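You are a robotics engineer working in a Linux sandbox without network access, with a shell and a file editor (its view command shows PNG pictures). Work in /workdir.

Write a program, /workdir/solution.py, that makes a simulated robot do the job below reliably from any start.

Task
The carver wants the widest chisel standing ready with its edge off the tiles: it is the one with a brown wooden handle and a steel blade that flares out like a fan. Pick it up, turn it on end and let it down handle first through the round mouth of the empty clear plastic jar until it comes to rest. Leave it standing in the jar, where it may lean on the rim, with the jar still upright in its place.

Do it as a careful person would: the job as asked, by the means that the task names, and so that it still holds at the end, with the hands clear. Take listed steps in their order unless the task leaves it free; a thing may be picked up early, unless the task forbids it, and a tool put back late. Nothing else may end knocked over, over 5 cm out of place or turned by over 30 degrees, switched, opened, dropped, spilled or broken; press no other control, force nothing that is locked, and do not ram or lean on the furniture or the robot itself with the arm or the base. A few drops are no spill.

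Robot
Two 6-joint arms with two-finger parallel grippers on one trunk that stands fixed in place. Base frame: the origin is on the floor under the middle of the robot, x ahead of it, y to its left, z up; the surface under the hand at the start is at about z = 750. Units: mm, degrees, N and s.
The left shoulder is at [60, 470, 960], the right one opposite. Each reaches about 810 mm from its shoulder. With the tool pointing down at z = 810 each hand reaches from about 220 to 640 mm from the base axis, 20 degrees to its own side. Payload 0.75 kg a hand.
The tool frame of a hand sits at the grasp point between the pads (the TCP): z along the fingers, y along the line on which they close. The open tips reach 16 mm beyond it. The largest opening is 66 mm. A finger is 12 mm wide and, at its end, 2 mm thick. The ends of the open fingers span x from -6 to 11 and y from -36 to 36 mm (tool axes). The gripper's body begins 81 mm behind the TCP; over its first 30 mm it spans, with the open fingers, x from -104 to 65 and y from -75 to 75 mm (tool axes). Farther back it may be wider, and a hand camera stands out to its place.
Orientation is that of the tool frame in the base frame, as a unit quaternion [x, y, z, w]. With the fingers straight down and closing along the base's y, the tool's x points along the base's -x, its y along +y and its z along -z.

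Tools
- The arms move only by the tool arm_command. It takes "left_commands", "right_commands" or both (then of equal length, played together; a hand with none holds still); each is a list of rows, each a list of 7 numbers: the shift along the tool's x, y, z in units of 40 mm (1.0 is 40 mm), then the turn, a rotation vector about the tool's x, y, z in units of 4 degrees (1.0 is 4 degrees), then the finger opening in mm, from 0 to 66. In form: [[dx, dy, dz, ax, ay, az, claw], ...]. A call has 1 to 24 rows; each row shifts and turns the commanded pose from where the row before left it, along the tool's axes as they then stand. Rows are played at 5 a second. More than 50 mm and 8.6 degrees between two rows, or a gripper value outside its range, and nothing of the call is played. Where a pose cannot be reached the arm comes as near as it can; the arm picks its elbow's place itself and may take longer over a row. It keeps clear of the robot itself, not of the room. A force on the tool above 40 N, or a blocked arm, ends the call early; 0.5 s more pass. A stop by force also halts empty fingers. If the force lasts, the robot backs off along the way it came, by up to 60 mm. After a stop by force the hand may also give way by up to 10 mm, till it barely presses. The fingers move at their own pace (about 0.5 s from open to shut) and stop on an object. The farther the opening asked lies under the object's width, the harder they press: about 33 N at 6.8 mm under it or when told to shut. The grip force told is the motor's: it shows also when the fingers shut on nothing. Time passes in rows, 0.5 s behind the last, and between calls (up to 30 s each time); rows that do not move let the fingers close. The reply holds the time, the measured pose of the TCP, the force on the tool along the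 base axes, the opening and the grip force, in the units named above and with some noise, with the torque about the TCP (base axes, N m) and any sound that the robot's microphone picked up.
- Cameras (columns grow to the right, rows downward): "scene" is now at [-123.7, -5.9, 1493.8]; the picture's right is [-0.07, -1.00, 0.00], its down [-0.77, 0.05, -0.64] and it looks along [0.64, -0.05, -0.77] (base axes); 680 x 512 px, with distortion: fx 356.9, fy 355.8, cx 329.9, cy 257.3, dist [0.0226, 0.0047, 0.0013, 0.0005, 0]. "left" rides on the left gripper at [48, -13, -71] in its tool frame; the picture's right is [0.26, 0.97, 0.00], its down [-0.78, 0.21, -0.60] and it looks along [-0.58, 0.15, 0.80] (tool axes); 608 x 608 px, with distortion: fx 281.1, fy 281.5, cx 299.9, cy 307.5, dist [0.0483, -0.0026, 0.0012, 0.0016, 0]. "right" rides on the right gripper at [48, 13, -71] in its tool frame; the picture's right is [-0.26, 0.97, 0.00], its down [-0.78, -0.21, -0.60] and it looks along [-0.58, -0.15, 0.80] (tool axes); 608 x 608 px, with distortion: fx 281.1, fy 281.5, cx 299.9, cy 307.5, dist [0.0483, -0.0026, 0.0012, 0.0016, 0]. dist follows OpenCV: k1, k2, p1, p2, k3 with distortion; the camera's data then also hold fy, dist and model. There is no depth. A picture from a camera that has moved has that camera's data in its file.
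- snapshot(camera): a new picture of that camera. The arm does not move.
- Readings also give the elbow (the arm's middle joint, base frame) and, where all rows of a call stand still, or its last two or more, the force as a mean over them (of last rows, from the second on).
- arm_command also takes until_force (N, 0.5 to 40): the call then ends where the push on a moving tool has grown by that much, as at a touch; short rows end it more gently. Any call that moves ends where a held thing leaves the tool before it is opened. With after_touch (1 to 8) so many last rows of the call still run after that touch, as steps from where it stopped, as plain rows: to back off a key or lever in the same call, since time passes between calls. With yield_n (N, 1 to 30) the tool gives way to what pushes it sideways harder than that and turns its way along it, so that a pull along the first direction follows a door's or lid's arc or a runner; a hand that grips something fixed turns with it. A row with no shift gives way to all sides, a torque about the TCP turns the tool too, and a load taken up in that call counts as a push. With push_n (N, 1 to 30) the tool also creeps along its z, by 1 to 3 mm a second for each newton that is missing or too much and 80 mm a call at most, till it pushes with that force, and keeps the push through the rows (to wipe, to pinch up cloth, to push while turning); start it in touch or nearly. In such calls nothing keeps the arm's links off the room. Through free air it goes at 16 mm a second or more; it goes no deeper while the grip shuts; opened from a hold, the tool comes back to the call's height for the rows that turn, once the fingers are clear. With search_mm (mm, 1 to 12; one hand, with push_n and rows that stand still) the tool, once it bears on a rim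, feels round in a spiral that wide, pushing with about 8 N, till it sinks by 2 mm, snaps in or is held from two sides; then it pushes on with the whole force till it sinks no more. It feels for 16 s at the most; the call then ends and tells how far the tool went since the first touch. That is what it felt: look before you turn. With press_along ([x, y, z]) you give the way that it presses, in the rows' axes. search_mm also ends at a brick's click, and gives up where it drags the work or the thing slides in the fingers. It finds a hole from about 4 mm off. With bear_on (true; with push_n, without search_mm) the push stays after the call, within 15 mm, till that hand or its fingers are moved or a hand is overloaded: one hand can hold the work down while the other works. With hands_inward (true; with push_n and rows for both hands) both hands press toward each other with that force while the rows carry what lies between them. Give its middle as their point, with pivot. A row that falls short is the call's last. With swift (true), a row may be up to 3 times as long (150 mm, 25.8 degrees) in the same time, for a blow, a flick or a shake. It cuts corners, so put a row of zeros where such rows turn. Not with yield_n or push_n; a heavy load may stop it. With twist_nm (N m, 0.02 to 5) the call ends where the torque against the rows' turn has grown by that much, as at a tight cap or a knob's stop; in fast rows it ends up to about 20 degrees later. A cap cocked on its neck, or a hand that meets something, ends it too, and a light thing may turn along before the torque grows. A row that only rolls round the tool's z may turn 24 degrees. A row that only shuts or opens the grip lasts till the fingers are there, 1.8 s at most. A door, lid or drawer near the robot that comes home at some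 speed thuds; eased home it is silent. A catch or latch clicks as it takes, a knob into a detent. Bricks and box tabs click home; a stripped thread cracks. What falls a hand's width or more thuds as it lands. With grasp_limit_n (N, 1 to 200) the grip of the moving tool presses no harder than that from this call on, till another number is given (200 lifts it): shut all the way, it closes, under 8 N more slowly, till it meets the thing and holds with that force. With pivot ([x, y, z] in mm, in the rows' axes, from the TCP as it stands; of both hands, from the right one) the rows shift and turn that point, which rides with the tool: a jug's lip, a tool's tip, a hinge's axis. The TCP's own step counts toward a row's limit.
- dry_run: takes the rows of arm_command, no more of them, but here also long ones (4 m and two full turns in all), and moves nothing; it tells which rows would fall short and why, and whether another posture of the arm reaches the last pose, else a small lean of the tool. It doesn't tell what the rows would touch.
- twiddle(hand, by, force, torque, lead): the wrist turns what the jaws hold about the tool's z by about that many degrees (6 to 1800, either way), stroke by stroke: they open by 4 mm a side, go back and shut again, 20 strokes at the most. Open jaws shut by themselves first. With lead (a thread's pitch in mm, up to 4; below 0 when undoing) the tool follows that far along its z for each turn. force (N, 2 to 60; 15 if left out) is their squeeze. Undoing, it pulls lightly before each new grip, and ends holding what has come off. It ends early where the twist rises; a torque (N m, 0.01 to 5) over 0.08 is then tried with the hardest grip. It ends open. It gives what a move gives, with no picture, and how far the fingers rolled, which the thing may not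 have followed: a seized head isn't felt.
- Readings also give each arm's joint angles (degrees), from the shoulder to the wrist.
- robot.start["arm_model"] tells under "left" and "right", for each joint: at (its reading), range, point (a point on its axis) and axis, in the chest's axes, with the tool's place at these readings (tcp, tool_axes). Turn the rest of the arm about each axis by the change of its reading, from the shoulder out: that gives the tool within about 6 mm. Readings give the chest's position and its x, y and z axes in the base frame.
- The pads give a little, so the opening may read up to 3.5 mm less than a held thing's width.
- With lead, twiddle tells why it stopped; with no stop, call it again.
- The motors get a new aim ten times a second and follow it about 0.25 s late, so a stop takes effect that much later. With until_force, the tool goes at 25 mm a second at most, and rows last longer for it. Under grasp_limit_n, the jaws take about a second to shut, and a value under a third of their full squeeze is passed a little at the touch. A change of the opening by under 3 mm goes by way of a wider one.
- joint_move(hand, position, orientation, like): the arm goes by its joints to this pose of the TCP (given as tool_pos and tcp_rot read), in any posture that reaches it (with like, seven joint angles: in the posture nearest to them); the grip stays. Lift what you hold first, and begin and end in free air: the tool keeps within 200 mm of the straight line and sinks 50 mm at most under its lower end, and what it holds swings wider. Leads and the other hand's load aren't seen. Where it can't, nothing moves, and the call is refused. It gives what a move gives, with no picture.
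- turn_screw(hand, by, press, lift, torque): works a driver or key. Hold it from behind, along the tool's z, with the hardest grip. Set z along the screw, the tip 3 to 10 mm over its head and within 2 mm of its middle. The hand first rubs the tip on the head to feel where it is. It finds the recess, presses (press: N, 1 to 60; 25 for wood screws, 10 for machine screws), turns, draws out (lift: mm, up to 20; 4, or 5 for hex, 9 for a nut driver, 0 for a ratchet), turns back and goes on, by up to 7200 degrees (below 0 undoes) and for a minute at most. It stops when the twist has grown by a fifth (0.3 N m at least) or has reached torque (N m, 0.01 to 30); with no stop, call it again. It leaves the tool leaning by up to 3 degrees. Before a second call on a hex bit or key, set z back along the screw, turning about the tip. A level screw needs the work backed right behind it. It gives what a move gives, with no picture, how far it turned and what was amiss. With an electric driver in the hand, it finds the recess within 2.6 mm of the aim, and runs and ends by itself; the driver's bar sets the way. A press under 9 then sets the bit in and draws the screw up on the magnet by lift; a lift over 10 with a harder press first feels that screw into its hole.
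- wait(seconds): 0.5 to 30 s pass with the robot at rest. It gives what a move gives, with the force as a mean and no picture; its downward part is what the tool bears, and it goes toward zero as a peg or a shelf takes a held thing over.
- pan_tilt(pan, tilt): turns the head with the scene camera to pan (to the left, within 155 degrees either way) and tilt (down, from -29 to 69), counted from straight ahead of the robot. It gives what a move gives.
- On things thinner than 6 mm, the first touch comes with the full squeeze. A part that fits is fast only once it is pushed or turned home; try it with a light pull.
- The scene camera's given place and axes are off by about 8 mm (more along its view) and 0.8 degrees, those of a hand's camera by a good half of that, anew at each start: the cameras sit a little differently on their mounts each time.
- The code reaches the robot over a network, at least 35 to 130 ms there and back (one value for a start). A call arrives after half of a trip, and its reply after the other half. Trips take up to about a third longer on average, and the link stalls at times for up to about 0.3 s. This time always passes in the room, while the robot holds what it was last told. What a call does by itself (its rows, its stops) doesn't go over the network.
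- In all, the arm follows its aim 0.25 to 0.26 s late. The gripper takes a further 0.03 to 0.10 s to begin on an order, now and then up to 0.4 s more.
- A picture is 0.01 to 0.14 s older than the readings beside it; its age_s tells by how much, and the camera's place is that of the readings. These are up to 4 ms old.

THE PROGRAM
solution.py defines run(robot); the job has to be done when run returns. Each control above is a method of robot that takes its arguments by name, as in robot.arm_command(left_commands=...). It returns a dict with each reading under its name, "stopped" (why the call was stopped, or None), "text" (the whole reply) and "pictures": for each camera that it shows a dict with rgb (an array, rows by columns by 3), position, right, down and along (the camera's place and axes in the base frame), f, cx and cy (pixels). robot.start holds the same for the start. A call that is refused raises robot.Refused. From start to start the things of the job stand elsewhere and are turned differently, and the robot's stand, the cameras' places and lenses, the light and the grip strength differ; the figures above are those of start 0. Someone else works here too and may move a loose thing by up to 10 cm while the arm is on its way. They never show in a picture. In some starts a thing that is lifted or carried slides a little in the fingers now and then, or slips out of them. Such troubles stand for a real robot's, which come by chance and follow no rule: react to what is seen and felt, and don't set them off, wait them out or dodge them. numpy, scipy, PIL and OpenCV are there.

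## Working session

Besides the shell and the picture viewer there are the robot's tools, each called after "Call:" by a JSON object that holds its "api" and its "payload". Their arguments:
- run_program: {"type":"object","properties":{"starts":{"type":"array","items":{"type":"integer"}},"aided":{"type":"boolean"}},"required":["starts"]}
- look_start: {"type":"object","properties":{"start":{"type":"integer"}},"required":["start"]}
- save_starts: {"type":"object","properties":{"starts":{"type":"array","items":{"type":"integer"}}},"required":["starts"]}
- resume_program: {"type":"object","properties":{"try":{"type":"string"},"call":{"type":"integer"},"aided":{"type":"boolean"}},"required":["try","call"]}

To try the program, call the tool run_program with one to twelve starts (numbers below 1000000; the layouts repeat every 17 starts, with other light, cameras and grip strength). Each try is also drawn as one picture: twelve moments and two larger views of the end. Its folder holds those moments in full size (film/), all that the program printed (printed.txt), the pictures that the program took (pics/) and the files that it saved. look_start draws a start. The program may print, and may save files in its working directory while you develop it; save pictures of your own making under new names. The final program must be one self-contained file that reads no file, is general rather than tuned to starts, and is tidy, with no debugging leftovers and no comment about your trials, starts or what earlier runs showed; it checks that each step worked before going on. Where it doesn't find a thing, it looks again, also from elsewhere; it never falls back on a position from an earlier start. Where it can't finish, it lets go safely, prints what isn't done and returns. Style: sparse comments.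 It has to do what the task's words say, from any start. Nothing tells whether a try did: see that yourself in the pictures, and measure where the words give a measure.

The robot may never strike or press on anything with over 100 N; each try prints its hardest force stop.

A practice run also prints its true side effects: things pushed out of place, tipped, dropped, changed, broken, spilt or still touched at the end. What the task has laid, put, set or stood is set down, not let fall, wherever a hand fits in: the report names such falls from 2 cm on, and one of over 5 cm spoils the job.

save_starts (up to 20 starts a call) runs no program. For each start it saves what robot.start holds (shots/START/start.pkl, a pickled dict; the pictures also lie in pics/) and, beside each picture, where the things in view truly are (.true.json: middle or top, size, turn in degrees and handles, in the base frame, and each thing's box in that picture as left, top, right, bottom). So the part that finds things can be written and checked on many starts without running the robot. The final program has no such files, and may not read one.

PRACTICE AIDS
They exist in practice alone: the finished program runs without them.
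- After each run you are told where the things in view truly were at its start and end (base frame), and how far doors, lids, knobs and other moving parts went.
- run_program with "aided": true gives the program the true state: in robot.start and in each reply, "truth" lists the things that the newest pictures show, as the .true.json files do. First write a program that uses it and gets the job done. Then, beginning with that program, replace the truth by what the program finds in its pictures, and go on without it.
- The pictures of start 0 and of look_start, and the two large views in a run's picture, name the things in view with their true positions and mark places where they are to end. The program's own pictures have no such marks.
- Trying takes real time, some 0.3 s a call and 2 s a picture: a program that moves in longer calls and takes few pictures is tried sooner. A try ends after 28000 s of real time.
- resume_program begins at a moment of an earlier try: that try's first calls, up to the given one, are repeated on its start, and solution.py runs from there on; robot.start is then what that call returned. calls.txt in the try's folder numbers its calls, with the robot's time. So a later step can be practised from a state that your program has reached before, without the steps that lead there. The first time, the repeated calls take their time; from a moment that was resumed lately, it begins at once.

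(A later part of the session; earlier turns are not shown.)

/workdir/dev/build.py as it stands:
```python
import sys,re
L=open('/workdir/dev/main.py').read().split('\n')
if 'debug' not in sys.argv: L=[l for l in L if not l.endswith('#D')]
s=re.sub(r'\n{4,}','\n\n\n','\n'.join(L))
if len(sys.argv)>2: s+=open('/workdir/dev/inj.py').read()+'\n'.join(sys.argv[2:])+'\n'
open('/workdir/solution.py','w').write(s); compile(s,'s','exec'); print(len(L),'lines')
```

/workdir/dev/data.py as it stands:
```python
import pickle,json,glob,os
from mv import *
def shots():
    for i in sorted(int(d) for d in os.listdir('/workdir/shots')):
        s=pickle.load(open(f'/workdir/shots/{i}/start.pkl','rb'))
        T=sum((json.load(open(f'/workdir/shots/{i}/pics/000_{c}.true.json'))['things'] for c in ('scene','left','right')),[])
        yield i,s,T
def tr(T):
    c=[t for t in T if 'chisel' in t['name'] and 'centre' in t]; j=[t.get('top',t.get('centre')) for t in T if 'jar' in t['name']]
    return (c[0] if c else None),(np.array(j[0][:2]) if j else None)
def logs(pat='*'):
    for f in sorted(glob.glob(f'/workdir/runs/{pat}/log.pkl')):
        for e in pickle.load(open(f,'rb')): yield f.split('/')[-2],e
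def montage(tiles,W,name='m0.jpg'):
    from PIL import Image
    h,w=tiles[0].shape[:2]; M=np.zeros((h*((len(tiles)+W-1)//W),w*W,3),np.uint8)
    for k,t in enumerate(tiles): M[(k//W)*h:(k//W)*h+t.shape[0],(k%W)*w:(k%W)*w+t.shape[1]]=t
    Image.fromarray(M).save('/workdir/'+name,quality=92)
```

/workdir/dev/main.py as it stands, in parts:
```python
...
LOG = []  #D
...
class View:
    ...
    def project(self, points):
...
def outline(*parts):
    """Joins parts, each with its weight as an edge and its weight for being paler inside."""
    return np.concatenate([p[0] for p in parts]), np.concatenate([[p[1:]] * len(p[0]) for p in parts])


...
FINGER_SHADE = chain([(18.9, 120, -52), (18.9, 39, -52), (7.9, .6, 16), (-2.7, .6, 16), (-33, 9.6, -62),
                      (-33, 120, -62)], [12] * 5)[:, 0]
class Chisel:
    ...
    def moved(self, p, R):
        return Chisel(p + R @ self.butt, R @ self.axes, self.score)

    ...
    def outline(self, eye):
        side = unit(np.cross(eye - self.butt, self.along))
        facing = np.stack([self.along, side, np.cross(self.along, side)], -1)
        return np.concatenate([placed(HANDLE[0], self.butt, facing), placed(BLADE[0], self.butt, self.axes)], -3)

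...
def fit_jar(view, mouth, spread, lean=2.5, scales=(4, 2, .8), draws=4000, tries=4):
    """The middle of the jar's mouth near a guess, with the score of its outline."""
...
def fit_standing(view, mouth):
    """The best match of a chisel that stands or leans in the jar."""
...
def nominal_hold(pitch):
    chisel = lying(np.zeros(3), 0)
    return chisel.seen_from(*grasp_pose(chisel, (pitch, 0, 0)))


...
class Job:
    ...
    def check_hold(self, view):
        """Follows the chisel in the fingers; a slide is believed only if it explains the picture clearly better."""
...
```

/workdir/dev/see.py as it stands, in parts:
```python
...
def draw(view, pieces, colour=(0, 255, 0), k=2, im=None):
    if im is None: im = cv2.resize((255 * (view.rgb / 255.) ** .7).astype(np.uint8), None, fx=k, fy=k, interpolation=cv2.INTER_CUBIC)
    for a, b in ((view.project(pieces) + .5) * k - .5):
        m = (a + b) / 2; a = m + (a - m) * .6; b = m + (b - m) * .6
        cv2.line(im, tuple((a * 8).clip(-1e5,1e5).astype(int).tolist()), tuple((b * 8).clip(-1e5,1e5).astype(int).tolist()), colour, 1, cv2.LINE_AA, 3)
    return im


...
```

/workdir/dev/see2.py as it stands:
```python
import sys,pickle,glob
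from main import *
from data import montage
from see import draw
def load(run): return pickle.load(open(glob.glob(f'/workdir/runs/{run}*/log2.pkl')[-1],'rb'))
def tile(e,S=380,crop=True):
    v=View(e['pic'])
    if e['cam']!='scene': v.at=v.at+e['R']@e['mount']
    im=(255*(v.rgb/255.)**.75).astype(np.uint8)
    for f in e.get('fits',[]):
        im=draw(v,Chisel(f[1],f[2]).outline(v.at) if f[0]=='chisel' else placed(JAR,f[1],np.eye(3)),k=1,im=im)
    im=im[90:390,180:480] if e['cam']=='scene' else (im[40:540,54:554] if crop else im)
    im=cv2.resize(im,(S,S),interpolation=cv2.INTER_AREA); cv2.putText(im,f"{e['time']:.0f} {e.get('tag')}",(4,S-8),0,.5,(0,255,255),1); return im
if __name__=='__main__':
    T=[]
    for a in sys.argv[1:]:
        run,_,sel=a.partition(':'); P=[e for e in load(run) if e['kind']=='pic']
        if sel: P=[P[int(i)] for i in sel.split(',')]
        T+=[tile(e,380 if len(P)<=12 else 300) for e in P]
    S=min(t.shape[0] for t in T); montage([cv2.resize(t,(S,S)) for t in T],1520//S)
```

Call:
{"api": "run_program", "payload": {"starts": [510,517,519,522,526,516], "aided": true}}

```text
start 510: the program ran to its end; ended at 204 s after 83 calls; force stops 0; side effects: none; picture: runs/021_start510/film.png
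truly, at the start (base frame, mm): extra wide flat chisel middle [356.0, 253.0, 759.0], turned -6.0 degrees; plastic jar top [380.0, -18.0, 753.0], turned -90.0 degrees; plastic jar middle [380.0, -18.0, 797.0], turned -90.0 degrees; glue bottle middle [320.0, -268.0, 799.0], turned -90.0 degrees; marking scriber middle [506.0, 163.0, 759.0], turned 98.0 degrees; rough prop block middle [689.0, 386.0, 772.0], turned -149.0 degrees; rough prop block middle [659.0, 549.0, 772.0], turned -143.0 degrees
truly, at the end (base frame, mm): extra wide flat chisel middle [380.0, -14.0, 843.0], turned -162.0 degrees; plastic jar top [380.0, -18.0, 753.0], turned -90.0 degrees; glue bottle middle [320.0, -268.0, 799.0], turned -90.0 degrees; handpiece rest middle [560.0, -400.0, 765.0], turned -90.0 degrees; large whetstone middle [580.0, -630.0, 764.0], turned -10.0 degrees; whetstone soaking trough middle [560.0, -725.0, 777.0], turned 0.0 degrees
truly, parts that move: collet ring turns from 0 (shut) to 60 (open) degrees: -0 at the start, -0 to -0 on the way, -0 at the end
inject chisel_far
The chisel stands in the jar.

start 517: the program ran to its end; ended at 182 s after 76 calls; force stops 0; side effects: none; picture: runs/021_start517/film.png
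truly, at the start (base frame, mm): extra wide flat chisel middle [402.0, 121.0, 759.0], turned -168.0 degrees; plastic jar top [416.0, -100.0, 753.0], turned -90.0 degrees; plastic jar middle [416.0, -100.0, 797.0], turned -90.0 degrees; glue bottle middle [356.0, -350.0, 799.0], turned -90.0 degrees; marking scriber middle [606.0, 213.0, 759.0], turned 98.0 degrees
truly, at the end (base frame, mm): extra wide flat chisel middle [414.0, -99.0, 843.0], turned -65.0 degrees; plastic jar top [416.0, -100.0, 753.0], turned -90.0 degrees; glue bottle middle [356.0, -350.0, 799.0], turned -90.0 degrees
truly, parts that move: collet ring turns from 0 (shut) to 60 (open) degrees: -0 at the start, -0 to -0 on the way, -0 at the end
inject chisel_far
The chisel stands in the jar.

start 519: the program ran to its end; ended at 188 s after 78 calls; force stops 0; side effects: none; picture: runs/021_start519/film.png
truly, at the start (base frame, mm): extra wide flat chisel middle [371.0, 88.0, 759.0], turned 63.0 degrees; plastic jar top [336.0, -100.0, 753.0], turned -90.0 degrees; plastic jar middle [336.0, -100.0, 797.0], turned -90.0 degrees; glue bottle middle [276.0, -350.0, 799.0], turned -90.0 degrees; handpiece rest middle [560.0, -350.0, 765.0], turned -90.0 degrees; handpiece cord middle [609.0, -129.0, 753.0]; marking scriber middle [506.0, 213.0, 759.0], turned 98.0 degrees; pale stick offcut middle [686.0, -108.0, 756.0], turned -68.0 degrees; power switch middle [737.0, -316.0, 842.0], turned to -14.0 degrees (shut -14.0, open 14.0); direction switch middle [736.0, -368.0, 845.0], slid to 0.0 (shut 0.0, open 16.0)
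truly, at the end (base frame, mm): extra wide flat chisel middle [334.0, -105.0, 843.0], turned -83.0 degrees; plastic jar top [336.0, -100.0, 753.0], turned -90.0 degrees; glue bottle middle [276.0, -350.0, 799.0], turned -90.0 degrees; large whetstone middle [580.0, -580.0, 764.0], turned -10.0 degrees; whetstone soaking trough middle [560.0, -675.0, 777.0], turned 0.0 degrees; handpiece rest middle [560.0, -350.0, 765.0], turned -90.0 degrees
truly, parts that move: power switch turns from -14 (shut) to 14 (open) degrees: -14 at the start, -14 to -14 on the way, -14 at the end; direction switch slides from 0 (shut) to 16 (open) mm: 0 at the start, 0 to 0 on the way, 0 at the end; collet ring turns from 0 (shut) to 60 (open) degrees: -0 at the start, -0 to -0 on the way, -0 at the end
inject jar_far
The chisel stands in the jar.

start 522: the program ran to its end; ended at 175 s after 69 calls; force stops 0; side effects: none; picture: runs/021_start522/film.png
truly, at the start (base frame, mm): extra wide flat chisel middle [317.0, 145.0, 759.0], turned 129.0 degrees; plastic jar top [380.0, -116.0, 753.0], turned -90.0 degrees; plastic jar middle [380.0, -116.0, 797.0], turned -90.0 degrees; marking scriber middle [506.0, 163.0, 759.0], turned 98.0 degrees; glue bottle middle [320.0, -366.0, 799.0], turned -90.0 degrees; handpiece cord middle [609.0, -179.0, 753.0]; rotary handpiece middle [676.0, 181.0, 763.0], turned 126.0 degrees; collet ring middle [676.0, 181.0, 763.0], turned to -0.0 degrees (shut 0.0, open 60.0)
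truly, at the end (base frame, mm): extra wide flat chisel middle [374.0, -116.0, 843.0], turned -72.0 degrees; plastic jar top [380.0, -116.0, 753.0], turned -90.0 degrees; glue bottle middle [320.0, -366.0, 799.0], turned -90.0 degrees; handpiece rest middle [560.0, -400.0, 765.0], turned -90.0 degrees; large whetstone middle [580.0, -630.0, 764.0], turned -10.0 degrees; whetstone soaking trough middle [560.0, -725.0, 777.0], turned 0.0 degrees
truly, parts that move: collet ring turns from 0 (shut) to 60 (open) degrees: -0 at the start, -0 to -0 on the way, -0 at the end; power switch turns from -14 (shut) to 14 (open) degrees: -14 at the start, -14 to -14 on the way, -14 at the end
inject chisel_late
The chisel stands in the jar.

start 526: the program ran to its end; ended at 253 s after 102 calls; force stops 0; side effects: none; picture: runs/021_start526/film.png
truly, at the start (base frame, mm): extra wide flat chisel middle [419.0, 27.0, 759.0], turned 163.0 degrees; plastic jar middle [480.0, -69.0, 797.0], turned -90.0 degrees; glue bottle middle [420.0, -319.0, 799.0], turned -90.0 degrees; marking scriber middle [606.0, 163.0, 759.0], turned 98.0 degrees
truly, at the end (base frame, mm): extra wide flat chisel middle [479.0, -64.0, 843.0], turned -171.0 degrees; glue bottle middle [420.0, -319.0, 799.0], turned -90.0 degrees
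truly, parts that move: collet ring turns from 0 (shut) to 60 (open) degrees: -0 at the start, -0 to -0 on the way, -0 at the end
inject drop_lift
Setback: the chisel slipped out of the fingers
The chisel stands in the jar.

start 516: the program ran to its end; ended at 357 s after 138 calls; force stops 0; side effects: none; picture: runs/021_start516/film.png
truly, at the start (base frame, mm): extra wide flat chisel middle [377.0, 177.0, 759.0], turned 92.0 degrees; plastic jar middle [380.0, -149.0, 797.0], turned -90.0 degrees; marking scriber middle [506.0, 213.0, 759.0], turned 98.0 degrees; rotary handpiece middle [676.0, 231.0, 763.0], turned 126.0 degrees; glue bottle middle [320.0, -399.0, 799.0], turned -90.0 degrees; collet ring middle [676.0, 231.0, 763.0], turned to -0.0 degrees (shut 0.0, open 60.0)
truly, at the end (base frame, mm): extra wide flat chisel middle [392.0, -171.0, 841.0], turned -51.0 degrees; plastic jar top [381.0, -150.0, 753.0], turned -90.0 degrees; glue bottle middle [320.0, -399.0, 799.0], turned -90.0 degrees; large whetstone middle [580.0, -580.0, 764.0], turned -10.0 degrees; whetstone soaking trough middle [560.0, -675.0, 777.0], turned 0.0 degrees; handpiece rest middle [560.0, -350.0, 765.0], turned -90.0 degrees
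truly, parts that move: collet ring turns from 0 (shut) to 60 (open) degrees: -0 at the start, -0 to -0 on the way, -0 at the end; power switch turns from -14 (shut) to 14 (open) degrees: -14 at the start, -14 to -14 on the way, -14 at the end; direction switch slides from 0 (shut) to 16 (open) mm: 0 at the start, 0 to 0 on the way, 0 at the end
inject drop_travel
Setback: the chisel slipped out of the fingers
The chisel stands in the jar.
```

```bash
cd /workdir/dev; python build.py; cd ..; awk 'length>120{print FNR": "length}' solution.py; grep -c -E "dbg|LOG|note\(|truth|pickle|inject|#D" solution.py; md5sum solution.py; sed -n '/^class Job/,/def track/p' solution.py
```

```text
931 lines
0
0c3aacf6cfae20e9b2894bf76be8cbd3  solution.py
class Job:
    def __init__(self, robot):
        self.robot, self.arms = robot, {side: Arm(robot, side) for side in SIDES}
        self.arm, self.failed, self.may_stand = self.arms['left'], [], False
        self.overview = self.chisel = self.mouth = self.held = None

    def scene(self):
        picture = self.robot.snapshot(camera='scene')
        return View(picture['pictures']['scene'])

    def views(self):
        """Pictures of the bench: from the head, then from either hand."""
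        for arm in self.arms.values():
            arm.park()
        self.robot.pan_tilt(pan=0, tilt=55)
        yield self.scene()
        for side, y in (('left', 300), ('left', 80), ('right', -200)):
            for x, pitch in ((330, 198), (380, 172)):
                self.arms[side].travel(np.array([x, y, 1030.]), about_y(pitch))
                yield self.arms[side].look()
            if y < 100:
                self.arms[side].park()

    def survey(self):
        chisel, jar = (None, 0), (None, 0)
        for n, view in enumerate(self.views()):
            if n == 0:
                self.overview = view
            if chisel[1] < 1.15:
                chisel = max(chisel, find_chisel(view), key=lambda f: f[1])
            if jar[1] < .55:
                jar = max(jar, find_jar(view), key=lambda f: f[1])
            if chisel[1] >= 1.15 and jar[1] >= .55:
                break
        if jar[1] < .45:
            raise Setback('the jar was not found')
        self.chisel, self.mouth = chisel[0], jar[0]
        return chisel[1]

    def take_arm(self, side):
        self.arm = self.arms[side]
        next(other for other in self.arms.values() if other is not self.arm).park()
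        return self.arm

    def hover(self):
        """Brings a hand over the chisel, and plans anew from what the cameras then show."""
        side, style, direct = plan(self.chisel, self.mouth, self.failed)
        sighting, drift = self.mouth, np.zeros(3)
        for _ in range(5):
            arm = self.take_arm(side)
            p, R = grasp_pose(self.chisel, style)
            arm.travel(hover_place(p, R), R)
            found, like = find_chisel(arm.look(), self.chisel)
            if like < 1.15:
                raise Setback('the chisel is no longer where it was seen')
            shift = (found.point(GRIP_AT) - self.chisel.point(GRIP_AT)) * [1, 1, 0]
            moved = norm(shift) > 55 or found.along @ self.chisel.along < .98
            if not moved:
                drift += .8 * shift  # A camera that misplaces the chisel misplaces the jar alike.
            mouth, score = find_jar(self.scene())
            if score > .58:
                sighting = mouth
            self.chisel, self.mouth, begun = found, sighting + drift, (side, style)
            side, style, direct = plan(self.chisel, self.mouth, self.failed, begun)
            if (side, style) == begun and not moved:
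                return style, direct
        raise Setback('the things keep turning up elsewhere')

    def track(self, spread=(3, 3, 1.2, 3, 1.5, 1)):
```

Call:
{"api": "run_program", "payload": {"starts": [850000,850001,850002,850003,850004,850005,850006,850007,850008,850009,850010,850011]}}

```text
start 850000: the program ran to its end; ended at 170 s after 78 calls; force stops 0; side effects: none; picture: runs/022_start850000/film.png
truly, at the start (base frame, mm): extra wide flat chisel middle [356.0, 253.0, 759.0], turned -6.0 degrees; plastic jar top [380.0, -18.0, 753.0], turned -90.0 degrees; plastic jar middle [380.0, -18.0, 797.0], turned -90.0 degrees; glue bottle middle [320.0, -268.0, 799.0], turned -90.0 degrees; marking scriber middle [506.0, 163.0, 759.0], turned 98.0 degrees; rough prop block middle [689.0, 386.0, 772.0], turned -149.0 degrees; rough prop block middle [659.0, 549.0, 772.0], turned -143.0 degrees; handpiece cord middle [609.0, -179.0, 753.0]
truly, at the end (base frame, mm): extra wide flat chisel middle [384.0, -16.0, 843.0], turned -157.0 degrees; plastic jar top [380.0, -18.0, 753.0], turned -90.0 degrees; glue bottle middle [320.0, -268.0, 799.0], turned -90.0 degrees; handpiece rest middle [560.0, -400.0, 765.0], turned -90.0 degrees; large whetstone middle [580.0, -630.0, 764.0], turned -10.0 degrees; whetstone soaking trough middle [560.0, -725.0, 777.0], turned 0.0 degrees
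truly, parts that move: collet ring turns from 0 (shut) to 60 (open) degrees: -0 at the start, -0 to -0 on the way, -0 at the end
The chisel stands in the jar.

start 850001: the program ran to its end; ended at 176 s after 74 calls; force stops 0; side effects: none; picture: runs/022_start850001/film.png
truly, at the start (base frame, mm): extra wide flat chisel middle [372.0, 330.0, 759.0], turned 139.0 degrees; plastic jar top [480.0, -12.0, 753.0], turned -90.0 degrees; plastic jar middle [480.0, -12.0, 797.0], turned -90.0 degrees; glue bottle middle [420.0, -262.0, 799.0], turned -90.0 degrees; marking scriber middle [606.0, 213.0, 759.0], turned 98.0 degrees
truly, at the end (base frame, mm): extra wide flat chisel middle [483.0, -14.0, 843.0], turned -120.0 degrees; plastic jar top [480.0, -12.0, 753.0], turned -90.0 degrees; glue bottle middle [420.0, -262.0, 799.0], turned -90.0 degrees
truly, parts that move: collet ring turns from 0 (shut) to 60 (open) degrees: -0 at the start, -0 to -0 on the way, -0 at the end
The chisel stands in the jar.

start 850002: the program ran to its end; ended at 173 s after 65 calls; force stops 0; side effects: none; picture: runs/022_start850002/film.png
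truly, at the start (base frame, mm): extra wide flat chisel middle [253.0, 47.0, 759.0], turned -96.0 degrees; plastic jar top [430.0, -42.0, 753.0], turned -90.0 degrees; marking scriber middle [556.0, 213.0, 759.0], turned 98.0 degrees; plastic jar middle [430.0, -42.0, 797.0], turned -90.0 degrees; glue bottle middle [370.0, -292.0, 799.0], turned -90.0 degrees; rotary handpiece middle [726.0, 231.0, 763.0], turned 126.0 degrees; collet ring middle [726.0, 231.0, 763.0], turned to -0.0 degrees (shut 0.0, open 60.0)
truly, at the end (base frame, mm): extra wide flat chisel middle [434.0, -39.0, 843.0], turned -148.0 degrees; plastic jar top [430.0, -42.0, 753.0], turned -90.0 degrees; glue bottle middle [370.0, -292.0, 799.0], turned -90.0 degrees; large whetstone middle [630.0, -580.0, 764.0], turned -10.0 degrees; whetstone soaking trough middle [610.0, -675.0, 777.0], turned 0.0 degrees
truly, parts that move: collet ring turns from 0 (shut) to 60 (open) degrees: -0 at the start, -0 to -0 on the way, -0 at the end; direction switch slides from 0 (shut) to 16 (open) mm: 0 at the start, 0 to 0 on the way, 0 at the end; power switch turns from -14 (shut) to 14 (open) degrees: -14 at the start, -14 to -14 on the way, -14 at the end
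The chisel stands in the jar.

start 850003: the program ran to its end; ended at 177 s after 83 calls; force stops 0; side effects: none; picture: runs/022_start850003/film.png
truly, at the start (base frame, mm): extra wide flat chisel middle [290.0, 134.0, 759.0], turned -118.0 degrees; plastic jar middle [430.0, 42.0, 797.0], turned -90.0 degrees; glue bottle middle [370.0, -208.0, 799.0], turned -90.0 degrees; marking scriber middle [556.0, 213.0, 759.0], turned 98.0 degrees; rough prop block middle [739.0, 436.0, 772.0], turned -149.0 degrees; rotary handpiece middle [726.0, 231.0, 763.0], turned 126.0 degrees; rough prop block middle [709.0, 599.0, 772.0], turned -143.0 degrees; collet ring middle [726.0, 231.0, 763.0], turned to -0.0 degrees (shut 0.0, open 60.0)
truly, at the end (base frame, mm): extra wide flat chisel middle [432.0, 41.0, 843.0], turned -63.0 degrees; glue bottle middle [370.0, -208.0, 799.0], turned -90.0 degrees; large whetstone middle [630.0, -580.0, 764.0], turned -10.0 degrees; whetstone soaking trough middle [610.0, -675.0, 777.0], turned 0.0 degrees
truly, parts that move: collet ring turns from 0 (shut) to 60 (open) degrees: -0 at the start, -0 to -0 on the way, -0 at the end
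The chisel stands in the jar.

start 850004: the program ran to its end; ended at 168 s after 77 calls; force stops 0; side effects: none; picture: runs/022_start850004/film.png
truly, at the start (base frame, mm): extra wide flat chisel middle [318.0, -112.0, 759.0], turned 179.0 degrees; plastic jar top [430.0, -349.0, 753.0], turned -90.0 degrees; plastic jar middle [430.0, -349.0, 797.0], turned -90.0 degrees; glue bottle middle [370.0, -599.0, 799.0], turned -90.0 degrees; marking scriber middle [556.0, 163.0, 759.0], turned 98.0 degrees; handpiece rest middle [610.0, -400.0, 765.0], turned -90.0 degrees; handpiece cord middle [659.0, -179.0, 753.0]
truly, at the end (base frame, mm): extra wide flat chisel middle [441.0, -360.0, 843.0], turned -102.0 degrees; plastic jar top [433.0, -347.0, 753.0], turned -90.0 degrees; glue bottle middle [370.0, -599.0, 799.0], turned -90.0 degrees; plastic jar middle [434.0, -347.0, 797.0], turned -90.0 degrees; handpiece rest middle [610.0, -400.0, 765.0], turned -90.0 degrees
truly, parts that move: power switch turns from -14 (shut) to 14 (open) degrees: -14 at the start, -14 to -14 on the way, -14 at the end; direction switch slides from 0 (shut) to 16 (open) mm: 0 at the start, 0 to 0 on the way, 0 at the end; speed dial turns from 0 (shut) to 270 (open) degrees: 0 at the start, 0 to 0 on the way, 0 at the end
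The chisel stands in the jar.

start 850005: the program ran to its end; ended at 188 s after 83 calls; force stops 0; side effects: none; picture: runs/022_start850005/film.png
truly, at the start (base frame, mm): extra wide flat chisel middle [379.0, 10.0, 759.0], turned 12.0 degrees; plastic jar middle [377.0, -100.0, 797.0], turned -90.0 degrees; glue bottle middle [317.0, -350.0, 799.0], turned -90.0 degrees; marking scriber middle [606.0, 213.0, 759.0], turned 98.0 degrees; handpiece rest middle [660.0, -350.0, 765.0], turned -90.0 degrees; handpiece cord middle [709.0, -129.0, 753.0]
truly, at the end (base frame, mm): extra wide flat chisel middle [380.0, -99.0, 843.0], turned -46.0 degrees; plastic jar top [377.0, -100.0, 753.0], turned -89.0 degrees; glue bottle middle [317.0, -350.0, 799.0], turned -90.0 degrees
truly, parts that move: collet ring turns from 0 (shut) to 60 (open) degrees: -0 at the start, -0 to -0 on the way, -0 at the end
The chisel stands in the jar.

start 850006: the program ran to its end; ended at 169 s after 76 calls; force stops 0; side effects: none; picture: runs/022_start850006/film.png
truly, at the start (base frame, mm): extra wide flat chisel middle [377.0, 176.0, 759.0], turned 92.0 degrees; plastic jar top [380.0, -149.0, 753.0], turned -90.0 degrees; plastic jar middle [380.0, -149.0, 797.0], turned -90.0 degrees; marking scriber middle [506.0, 213.0, 759.0], turned 98.0 degrees; glue bottle middle [320.0, -399.0, 799.0], turned -90.0 degrees; handpiece cord middle [609.0, -129.0, 753.0]; handpiece rest middle [560.0, -350.0, 765.0], turned -90.0 degrees; rotary handpiece middle [676.0, 231.0, 763.0], turned 126.0 degrees
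truly, at the end (base frame, mm): extra wide flat chisel middle [387.0, -148.0, 843.0], turned -44.0 degrees; plastic jar top [379.0, -148.0, 753.0], turned -89.0 degrees; glue bottle middle [320.0, -399.0, 799.0], turned -90.0 degrees; large whetstone middle [580.0, -580.0, 764.0], turned -10.0 degrees; whetstone soaking trough middle [560.0, -675.0, 777.0], turned 0.0 degrees; handpiece rest middle [560.0, -350.0, 765.0], turned -90.0 degrees
truly, parts that move: collet ring turns from 0 (shut) to 60 (open) degrees: -0 at the start, -0 to -0 on the way, -0 at the end; power switch turns from -14 (shut) to 14 (open) degrees: -14 at the start, -14 to -14 on the way, -14 at the end; direction switch slides from 0 (shut) to 16 (open) mm: 0 at the start, 0 to 0 on the way, 0 at the end
The chisel stands in the jar.

start 850007: the program ran to its end; ended at 164 s after 73 calls; force stops 0; side effects: none; picture: runs/022_start850007/film.png
truly, at the start (base frame, mm): extra wide flat chisel middle [402.0, 121.0, 759.0], turned -168.0 degrees; plastic jar middle [416.0, -100.0, 797.0], turned -90.0 degrees; glue bottle middle [356.0, -350.0, 799.0], turned -90.0 degrees; marking scriber middle [606.0, 213.0, 759.0], turned 98.0 degrees; handpiece cord middle [709.0, -129.0, 753.0]
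truly, at the end (base frame, mm): extra wide flat chisel middle [410.0, -102.0, 843.0], turned -56.0 degrees; plastic jar top [416.0, -100.0, 753.0], turned -90.0 degrees; glue bottle middle [356.0, -350.0, 799.0], turned -90.0 degrees
truly, parts that move: collet ring turns from 0 (shut) to 60 (open) degrees: -0 at the start, -0 to -0 on the way, -0 at the end
The chisel stands in the jar.

start 850008: the program ran to its end; ended at 166 s after 73 calls; force stops 0; side effects: none; picture: runs/022_start850008/film.png
truly, at the start (base frame, mm): extra wide flat chisel middle [303.0, 300.0, 759.0], turned 144.0 degrees; plastic jar middle [380.0, 117.0, 797.0], turned -90.0 degrees; glue bottle middle [320.0, -133.0, 799.0], turned -90.0 degrees; marking scriber middle [506.0, 263.0, 759.0], turned 98.0 degrees; handpiece cord middle [609.0, -79.0, 753.0]
truly, at the end (base frame, mm): extra wide flat chisel middle [376.0, 95.0, 840.0], turned -89.0 degrees; plastic jar top [380.0, 117.0, 753.0], turned -90.0 degrees; whetstone soaking trough middle [560.0, -625.0, 777.0], turned 0.0 degrees; large whetstone middle [580.0, -530.0, 764.0], turned -10.0 degrees
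truly, parts that move: collet ring turns from 0 (shut) to 60 (open) degrees: -0 at the start, -0 to -0 on the way, -0 at the end
The chisel stands in the jar.

start 850009: the program ran to its end; ended at 172 s after 64 calls; force stops 0; side effects: none; picture: runs/022_start850009/film.png
truly, at the start (base frame, mm): extra wide flat chisel middle [371.0, 88.0, 759.0], turned 63.0 degrees; plastic jar top [336.0, -100.0, 753.0], turned -90.0 degrees; plastic jar middle [336.0, -100.0, 797.0], turned -90.0 degrees; glue bottle middle [276.0, -350.0, 799.0], turned -90.0 degrees; marking scriber middle [506.0, 213.0, 759.0], turned 98.0 degrees; handpiece cord middle [609.0, -129.0, 753.0]; handpiece rest middle [560.0, -350.0, 765.0], turned -90.0 degrees; pale stick offcut middle [686.0, -108.0, 756.0], turned -68.0 degrees; power switch middle [737.0, -316.0, 842.0], turned to -14.0 degrees (shut -14.0, open 14.0); rotary handpiece middle [676.0, 231.0, 763.0], turned 126.0 degrees; direction switch middle [736.0, -368.0, 845.0], slid to 0.0 (shut 0.0, open 16.0); collet ring middle [676.0, 231.0, 763.0], turned to -0.0 degrees (shut 0.0, open 60.0)
truly, at the end (base frame, mm): extra wide flat chisel middle [333.0, -131.0, 853.0], turned -96.0 degrees; plastic jar top [338.0, -103.0, 753.0], turned -83.0 degrees; glue bottle middle [276.0, -350.0, 799.0], turned -90.0 degrees; large whetstone middle [580.0, -580.0, 764.0], turned -10.0 degrees; whetstone soaking trough middle [560.0, -675.0, 777.0], turned 0.0 degrees; handpiece rest middle [560.0, -350.0, 765.0], turned -90.0 degrees
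truly, parts that move: power switch turns from -14 (shut) to 14 (open) degrees: -14 at the start, -14 to -14 on the way, -14 at the end; direction switch slides from 0 (shut) to 16 (open) mm: 0 at the start, 0 to 0 on the way, 0 at the end; collet ring turns from 0 (shut) to 60 (open) degrees: -0 at the start, -0 to -0 on the way, -0 at the end
The chisel stands in the jar.

start 850010: the program ran to its end; ended at 158 s after 69 calls; force stops 0; side effects: none; picture: runs/022_start850010/film.png
truly, at the start (base frame, mm): extra wide flat chisel middle [263.0, 64.0, 759.0], turned 100.0 degrees; plastic jar middle [430.0, -176.0, 797.0], turned -90.0 degrees; glue bottle middle [370.0, -426.0, 799.0], turned -90.0 degrees; marking scriber middle [556.0, 213.0, 759.0], turned 98.0 degrees; handpiece rest middle [610.0, -350.0, 765.0], turned -90.0 degrees; rotary handpiece middle [726.0, 231.0, 763.0], turned 126.0 degrees; handpiece cord middle [659.0, -129.0, 753.0]; collet ring middle [726.0, 231.0, 763.0], turned to -0.0 degrees (shut 0.0, open 60.0); power switch middle [787.0, -316.0, 842.0], turned to -14.0 degrees (shut -14.0, open 14.0); pale stick offcut middle [736.0, -108.0, 756.0], turned -68.0 degrees
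truly, at the end (base frame, mm): extra wide flat chisel middle [427.0, -179.0, 843.0], turned -166.0 degrees; glue bottle middle [370.0, -426.0, 799.0], turned -90.0 degrees; large whetstone middle [630.0, -580.0, 764.0], turned -10.0 degrees
truly, parts that move: collet ring turns from 0 (shut) to 60 (open) degrees: -0 at the start, -0 to -0 on the way, -0 at the end; power switch turns from -14 (shut) to 14 (open) degrees: -14 at the start, -14 to -14 on the way, -14 at the end; direction switch slides from 0 (shut) to 16 (open) mm: 0 at the start, 0 to 0 on the way, 0 at the end
The chisel stands in the jar.

start 850011: the program ran to its end; ended at 188 s after 83 calls; force stops 0; side effects: none; picture: runs/022_start850011/film.png
truly, at the start (base frame, mm): extra wide flat chisel middle [249.0, 86.0, 759.0], turned -82.0 degrees; plastic jar top [380.0, -37.0, 753.0], turned -90.0 degrees; plastic jar middle [380.0, -37.0, 797.0], turned -90.0 degrees; marking scriber middle [506.0, 213.0, 759.0], turned 98.0 degrees; glue bottle middle [320.0, -287.0, 799.0], turned -90.0 degrees; handpiece cord middle [609.0, -129.0, 753.0]; rotary handpiece middle [676.0, 231.0, 763.0], turned 126.0 degrees; collet ring middle [676.0, 231.0, 763.0], turned to -0.0 degrees (shut 0.0, open 60.0); pale stick offcut middle [686.0, -108.0, 756.0], turned -68.0 degrees; handpiece rest middle [560.0, -350.0, 765.0], turned -90.0 degrees
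truly, at the end (base frame, mm): extra wide flat chisel middle [381.0, -36.0, 843.0], turned -161.0 degrees; plastic jar top [380.0, -37.0, 753.0], turned -90.0 degrees; glue bottle middle [320.0, -287.0, 799.0], turned -90.0 degrees; large whetstone middle [580.0, -580.0, 764.0], turned -10.0 degrees; whetstone soaking trough middle [560.0, -675.0, 777.0], turned 0.0 degrees; handpiece rest middle [560.0, -350.0, 765.0], turned -90.0 degrees
truly, parts that move: collet ring turns from 0 (shut) to 60 (open) degrees: -0 at the start, -0 to -0 on the way, -0 at the end; direction switch slides from 0 (shut) to 16 (open) mm: 0 at the start, 0 to 0 on the way, 0 at the end; power switch turns from -14 (shut) to 14 (open) degrees: -14 at the start, -14 to -14 on the way, -14 at the end
The chisel stands in the jar.
```

View /workdir/runs/022_start850009/film.png

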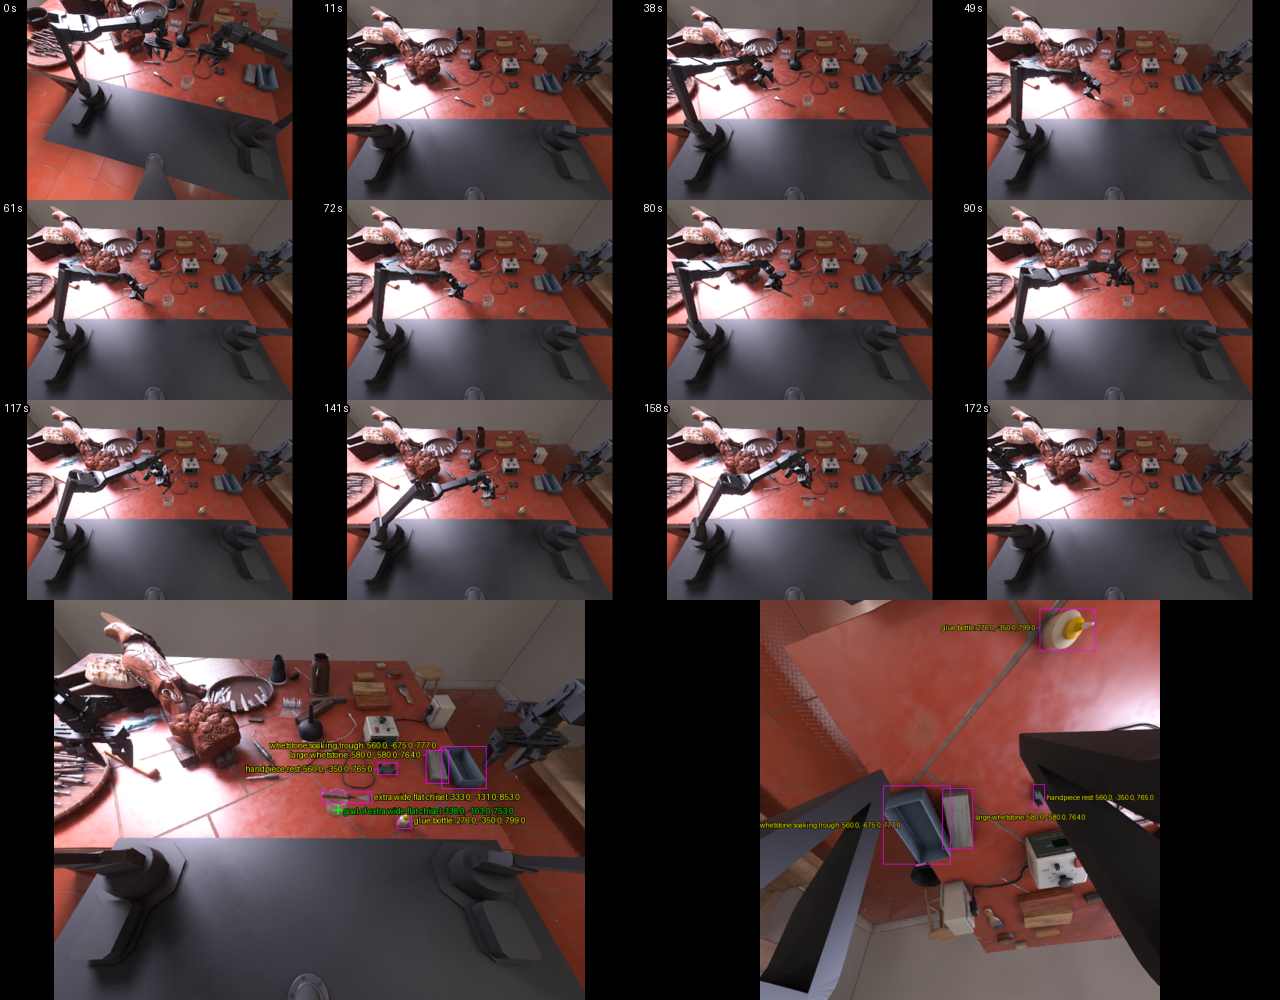

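```bash
cd /workdir/runs/022_start850009; ls . pics film; cut -c1-220 calls.txt | tail -32
```

```text
.:
calls.txt
film
film.png
pics
printed.txt
solution.py

film:
00_0s.png
01_11s.png
02_38s.png
03_49s.png
04_61s.png
05_72s.png
06_80s.png
07_90s.png
08_117s.png
09_141s.png
10_158s.png
11_172s.png

pics:
000_left.json
000_left.png
000_right.json
000_right.png
000_scene.json
000_scene.png
007_scene.json
007_scene.png
011_left.json
011_left.png
012_scene.json
012_scene.png
016_left.json
016_left.png
019_left.json
019_left.png
024_left.json
024_left.png
035_left.json
035_left.png
039_left.json
039_left.png
047_left.json
047_left.png
051_left.json
051_left.png
055_left.json
055_left.png
058_left.json
058_left.png
078_left.json
078_left.png
33 85.1 s arm_command
34 89.0 s arm_command
35 90.4 s arm_command
36 90.4 s snapshot
37 106.0 s arm_command
38 107.4 s arm_command
39 107.4 s snapshot
40 116.6 s arm_command
41 118.0 s arm_command
42 118.0 s snapshot
43 126.0 s arm_command
44 126.0 s snapshot
45 140.8 s arm_command
46 141.9 s arm_command
47 142.8 s arm_command
48 143.6 s arm_command
49 144.3 s arm_command
50 145.1 s arm_command
51 145.8 s arm_command
52 146.6 s arm_command
53 147.4 s arm_command
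54 149.6 s arm_command
55 150.5 s arm_command
56 152.4 s arm_command
57 154.7 s arm_command
58 155.9 s arm_command
59 157.1 s arm_command
60 157.8 s arm_command
61 157.8 s snapshot
62 168.0 s arm_command
63 170.4 s arm_command
64 171.6 s arm_command
```

```bash
cd /workdir/runs/022_start850009; python - <<'E'
import cv2,numpy as np
T=[]
for f in ['film/08_117s.png','film/09_141s.png','film/10_158s.png','film/11_172s.png']:
    im=cv2.imread(f); h,w=im.shape[:2]; s=w/680
    T.append(cv2.resize(im[int(130*s):int(310*s),int(270*s):int(450*s)],(380,380),interpolation=cv2.INTER_CUBIC))
U=[]
for f in ['pics/047_left.png','pics/055_left.png','pics/058_left.png','pics/078_left.png']:
    im=cv2.imread(f); im=(255*(im/255.)**.75).astype(np.uint8); U.append(cv2.resize(im,(380,380),interpolation=cv2.INTER_AREA))
cv2.imwrite('/workdir/m1.jpg',np.vstack([np.hstack(T),np.hstack(U)]))
E
```

```text
(no output)
```

View /workdir/m1.jpg

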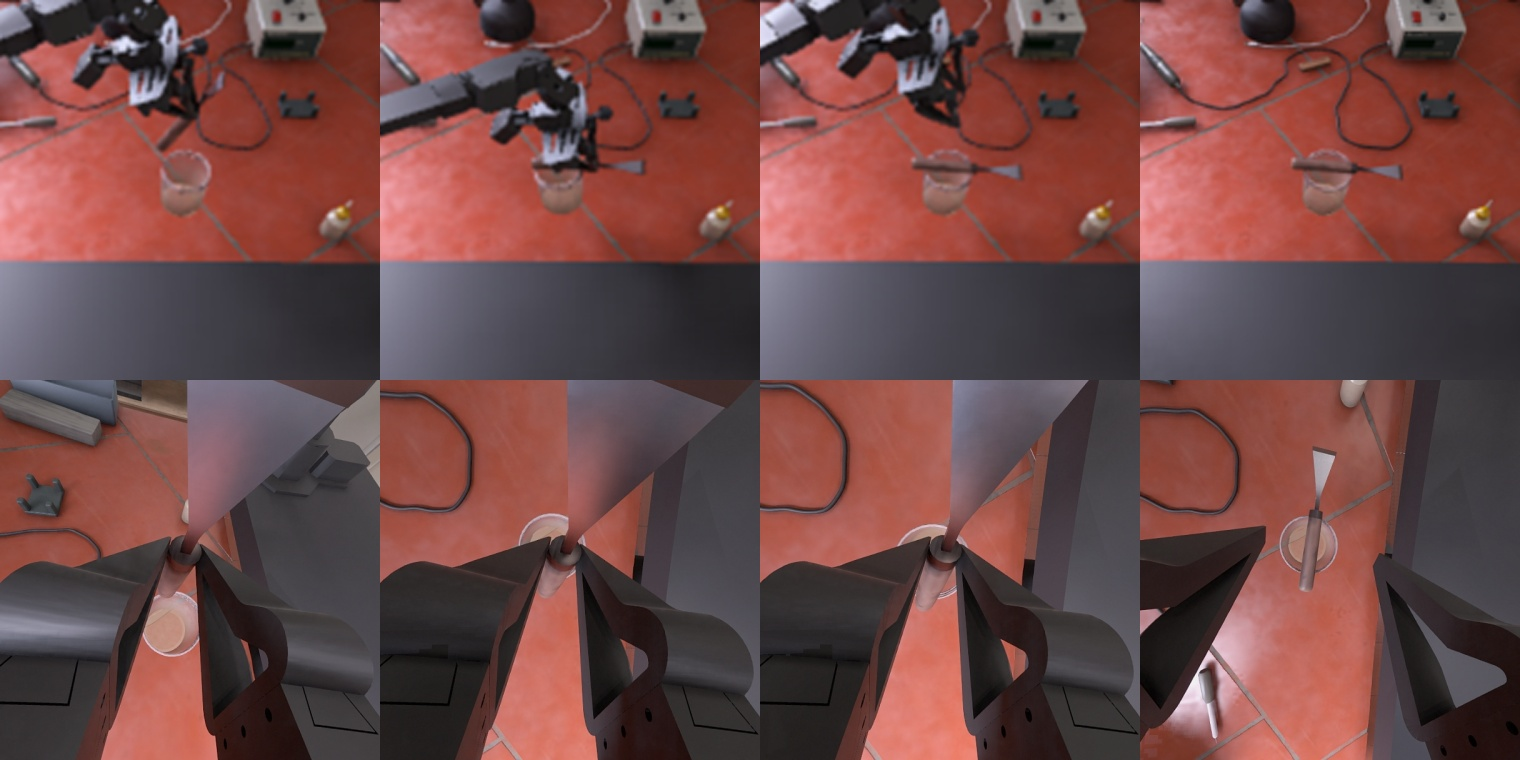

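```bash
cd /workdir/runs/022_start850009; cat pics/047_left.json | head -c 900; echo; cd /workdir/dev; cat see.py | head -30; cat t31.py; python build.py debug
```

```text
{"position": [376.5, -65.6, 1066.2], "right": [-0.9742, 0.0503, 0.2198], "down": [-0.0443, 0.9131, -0.4052], "along": [-0.2211, -0.4045, -0.8874], "f": 281.1, "cx": 299.9, "cy": 307.5, "fy": 281.5, "dist": [0.0483, -0.0026, 0.0012, 0.0016, 0], "model": "radial", "age_s": 0.137}
import cv2
import numpy as np
from scipy.spatial.transform import Rotation

UP = np.array([0, 0, 1.])
TABLE, AXIS_Z, FLOOR, RIM = 750., 759.5, 753., 844.
LENGTH, JAR_R = 177., 37.
PAR = dict(r0=9.5, r1=9.9, r2=8.9, r3=8.8, wood=93., fer=105., neck=124.5, hw=3., bev=172., top=1.5, ew=15., bw=14.1, ez=1.)


def turn(v):
    return Rotation.from_rotvec(v, degrees=True).as_matrix()


def unit(v):
    return v / (np.linalg.norm(v, axis=-1, keepdims=True) + 1e-9)


def blur(image, sigma):
    return cv2.GaussianBlur(image, (0, 0), sigma)


def lookup(image, uv):
    flat = np.asarray(uv, np.float32).reshape(-1, uv.shape[-2], 2)
    parts = [cv2.remap(image, flat[i:i + 30000], None, cv2.INTER_LINEAR) for i in range(0, len(flat), 30000)]
    return np.concatenate(parts).reshape(uv.shape[:-1] + image.shape[2:])


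def evolve(score, spread, scales, draws=3000, size=96, rounds=14, tries=1):
    rng, spread, found = np.random.default_rng(0), np.asarray(spread, float), []
from see2 import *
T=[]
for run in sys.argv[1:]:
    P=[e for e in load(run) if e['kind']=='pic' and e['cam']!='scene' and e['w']<21]
    for e in P[:6]:
        v=View(e['pic']); v.at=v.at+e['R']@e['mount']; im=(255*(v.rgb/255.)**.75).astype(np.uint8)
        f=e['fits'][0]; im=draw(v,Chisel(f[1],f[2]).outline(v.at),k=1,im=im)
        x0=230 if e['cam']=='left' else 130
        im=im[:380,x0:x0+250].copy(); cv2.putText(im,f"{run[-3:]} {e['time']:.0f}",(4,370),0,.5,(0,255,255),1); T.append(im)
    T+=[0*im]*(6-len(P[:6]))
montage(T,6)
973 lines
```

Call:
{"api": "run_program", "payload": {"starts": [850009]}}

```text
start 850009: the program ran to its end; ended at 159 s after 73 calls; force stops 0; side effects: none; picture: runs/023_start850009/film.png
truly, at the start (base frame, mm): extra wide flat chisel middle [371.0, 88.0, 759.0], turned 63.0 degrees; plastic jar top [336.0, -100.0, 753.0], turned -90.0 degrees; plastic jar middle [336.0, -100.0, 797.0], turned -90.0 degrees; glue bottle middle [276.0, -350.0, 799.0], turned -90.0 degrees; marking scriber middle [506.0, 213.0, 759.0], turned 98.0 degrees; handpiece cord middle [609.0, -129.0, 753.0]; handpiece rest middle [560.0, -350.0, 765.0], turned -90.0 degrees; pale stick offcut middle [686.0, -108.0, 756.0], turned -68.0 degrees; power switch middle [737.0, -316.0, 842.0], turned to -14.0 degrees (shut -14.0, open 14.0); rotary handpiece middle [676.0, 231.0, 763.0], turned 126.0 degrees; direction switch middle [736.0, -368.0, 845.0], slid to 0.0 (shut 0.0, open 16.0); collet ring middle [676.0, 231.0, 763.0], turned to -0.0 degrees (shut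 0.0, open 60.0)
truly, at the end (base frame, mm): extra wide flat chisel middle [336.0, -103.0, 843.0], turned -77.0 degrees; plastic jar top [336.0, -100.0, 753.0], turned -90.0 degrees; glue bottle middle [276.0, -350.0, 799.0], turned -90.0 degrees; large whetstone middle [580.0, -580.0, 764.0], turned -10.0 degrees; whetstone soaking trough middle [560.0, -675.0, 777.0], turned 0.0 degrees; handpiece rest middle [560.0, -350.0, 765.0], turned -90.0 degrees
truly, parts that move: power switch turns from -14 (shut) to 14 (open) degrees: -14 at the start, -14 to -14 on the way, -14 at the end; direction switch slides from 0 (shut) to 16 (open) mm: 0 at the start, 0 to 0 on the way, 0 at the end; collet ring turns from 0 (shut) to 60 (open) degrees: -0 at the start, -0 to -0 on the way, -0 at the end
The chisel stands in the jar.
```

```bash
cd /workdir/dev; cat > t46.py <<'E'
from see2 import *
import json,main
D='/workdir/runs/022_start850009/pics/'
ref=[e for e in load('023_start850009') if e['kind']=='pic' and e['cam']=='left'][-1]
v0=View(ref['pic']); EYE_AX=ref['R'].T@v0.axes; EYE=ref['R'].T@(v0.at-ref['p']); MOUNT=ref['mount']
def pic(n,w=16.7):
    d=json.load(open(f'{D}{n:03d}_left.json')); d['rgb']=cv2.imread(f'{D}{n:03d}_left.png')[...,::-1].copy(); v=View(d)
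    R=v.axes@EYE_AX.T; p=v.at-R@EYE; v.at=v.at+R@MOUNT
    for sign in (1,-1):
        shade=v.project((FINGER_SHADE+Y*w/2)*[1,sign,1]@R.T+p); cv2.fillPoly(v.seen,[shade.round().astype(np.int32)],0)
    v.seen=cv2.erode(v.seen,np.ones((7,7))); return v,p,R
class A: pass
if __name__=='__main__':
    job=Job.__new__(Job); job.arm=A(); job.arm.width=16.7; job.held=nominal_hold(27); T=[]
    for n in (39,47,51,55,58):
        v,p,R=pic(n); job.arm.p,job.arm.R=p,R; main.LOG.append(dict(kind='pic',time=n,fits=[])); job.check_hold(v)
        c=job.held.moved(p,R); print(main.LOG[-1]['text'].strip(),'| tool pitch below level %.0f'%np.degrees(np.arcsin(-R[2,2])),'p',p,'butt',c.butt)
        im=draw(v,c.outline(v.at),k=1,im=(255*(v.rgb/255.)**.7).astype(np.uint8)); T.append(cv2.resize(im[:420,180:600],(500,500)))
    v,p,R=pic(78,66); m,s=fit_jar(v,np.array([336,-100,844.]),[14,14,7],tries=5); c=fit_standing(v,m); print(m,s,c.score,c.along)
    T.append(cv2.resize(draw(v,c.outline(v.at),k=1,im=v.rgb.copy())[:420,80:500],(500,500)))
    montage(T,3)
E
python t46.py
```

```text
[39] hold held s=0.57 grip=[-2.2 -0.  -5.6] pitch=28 skew=0.3 near=0.57 far=0.58 w=16.7 | tool pitch below level 62 p [374.8 104.3 800.6] butt [327.4  14.4 792.6]
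[47] hold held s=0.37 grip=[-1.5 -0.3 -6.4] pitch=35 skew=0.3 near=0.25 far=0.37 w=16.7 | tool pitch below level 28 p [ 358.  -103.2  989.5] butt [ 356.  -124.1  889.7]
[51] hold held s=0.38 grip=[ 1.3  0.  -5. ] pitch=61 skew=1.7 near=0.32 far=0.38 w=16.7 | tool pitch below level 36 p [340.6 -89.1 982.3] butt [ 334.3 -141.1  891.3]
[55] hold held s=0.35 grip=[ 1.3 -0.1 -4.8] pitch=61 skew=1.8 near=0.35 far=0.4 w=16.7 | tool pitch below level 61 p [338.2 -88.8 962.5] butt [339.8 -98.2 857.7]
[58] hold held s=0.39 grip=[-1.3 -0.1 -5.7] pitch=26 skew=-0.1 near=0.27 far=0.39 w=16.7 | tool pitch below level 60 p [339.2 -92.1 936.4] butt [348.7 -45.3 847.6]
[ 339.6 -102.4  841. ] 0.8745382966682413 0.4392271358720458 [0.  0.3 0.9]
```

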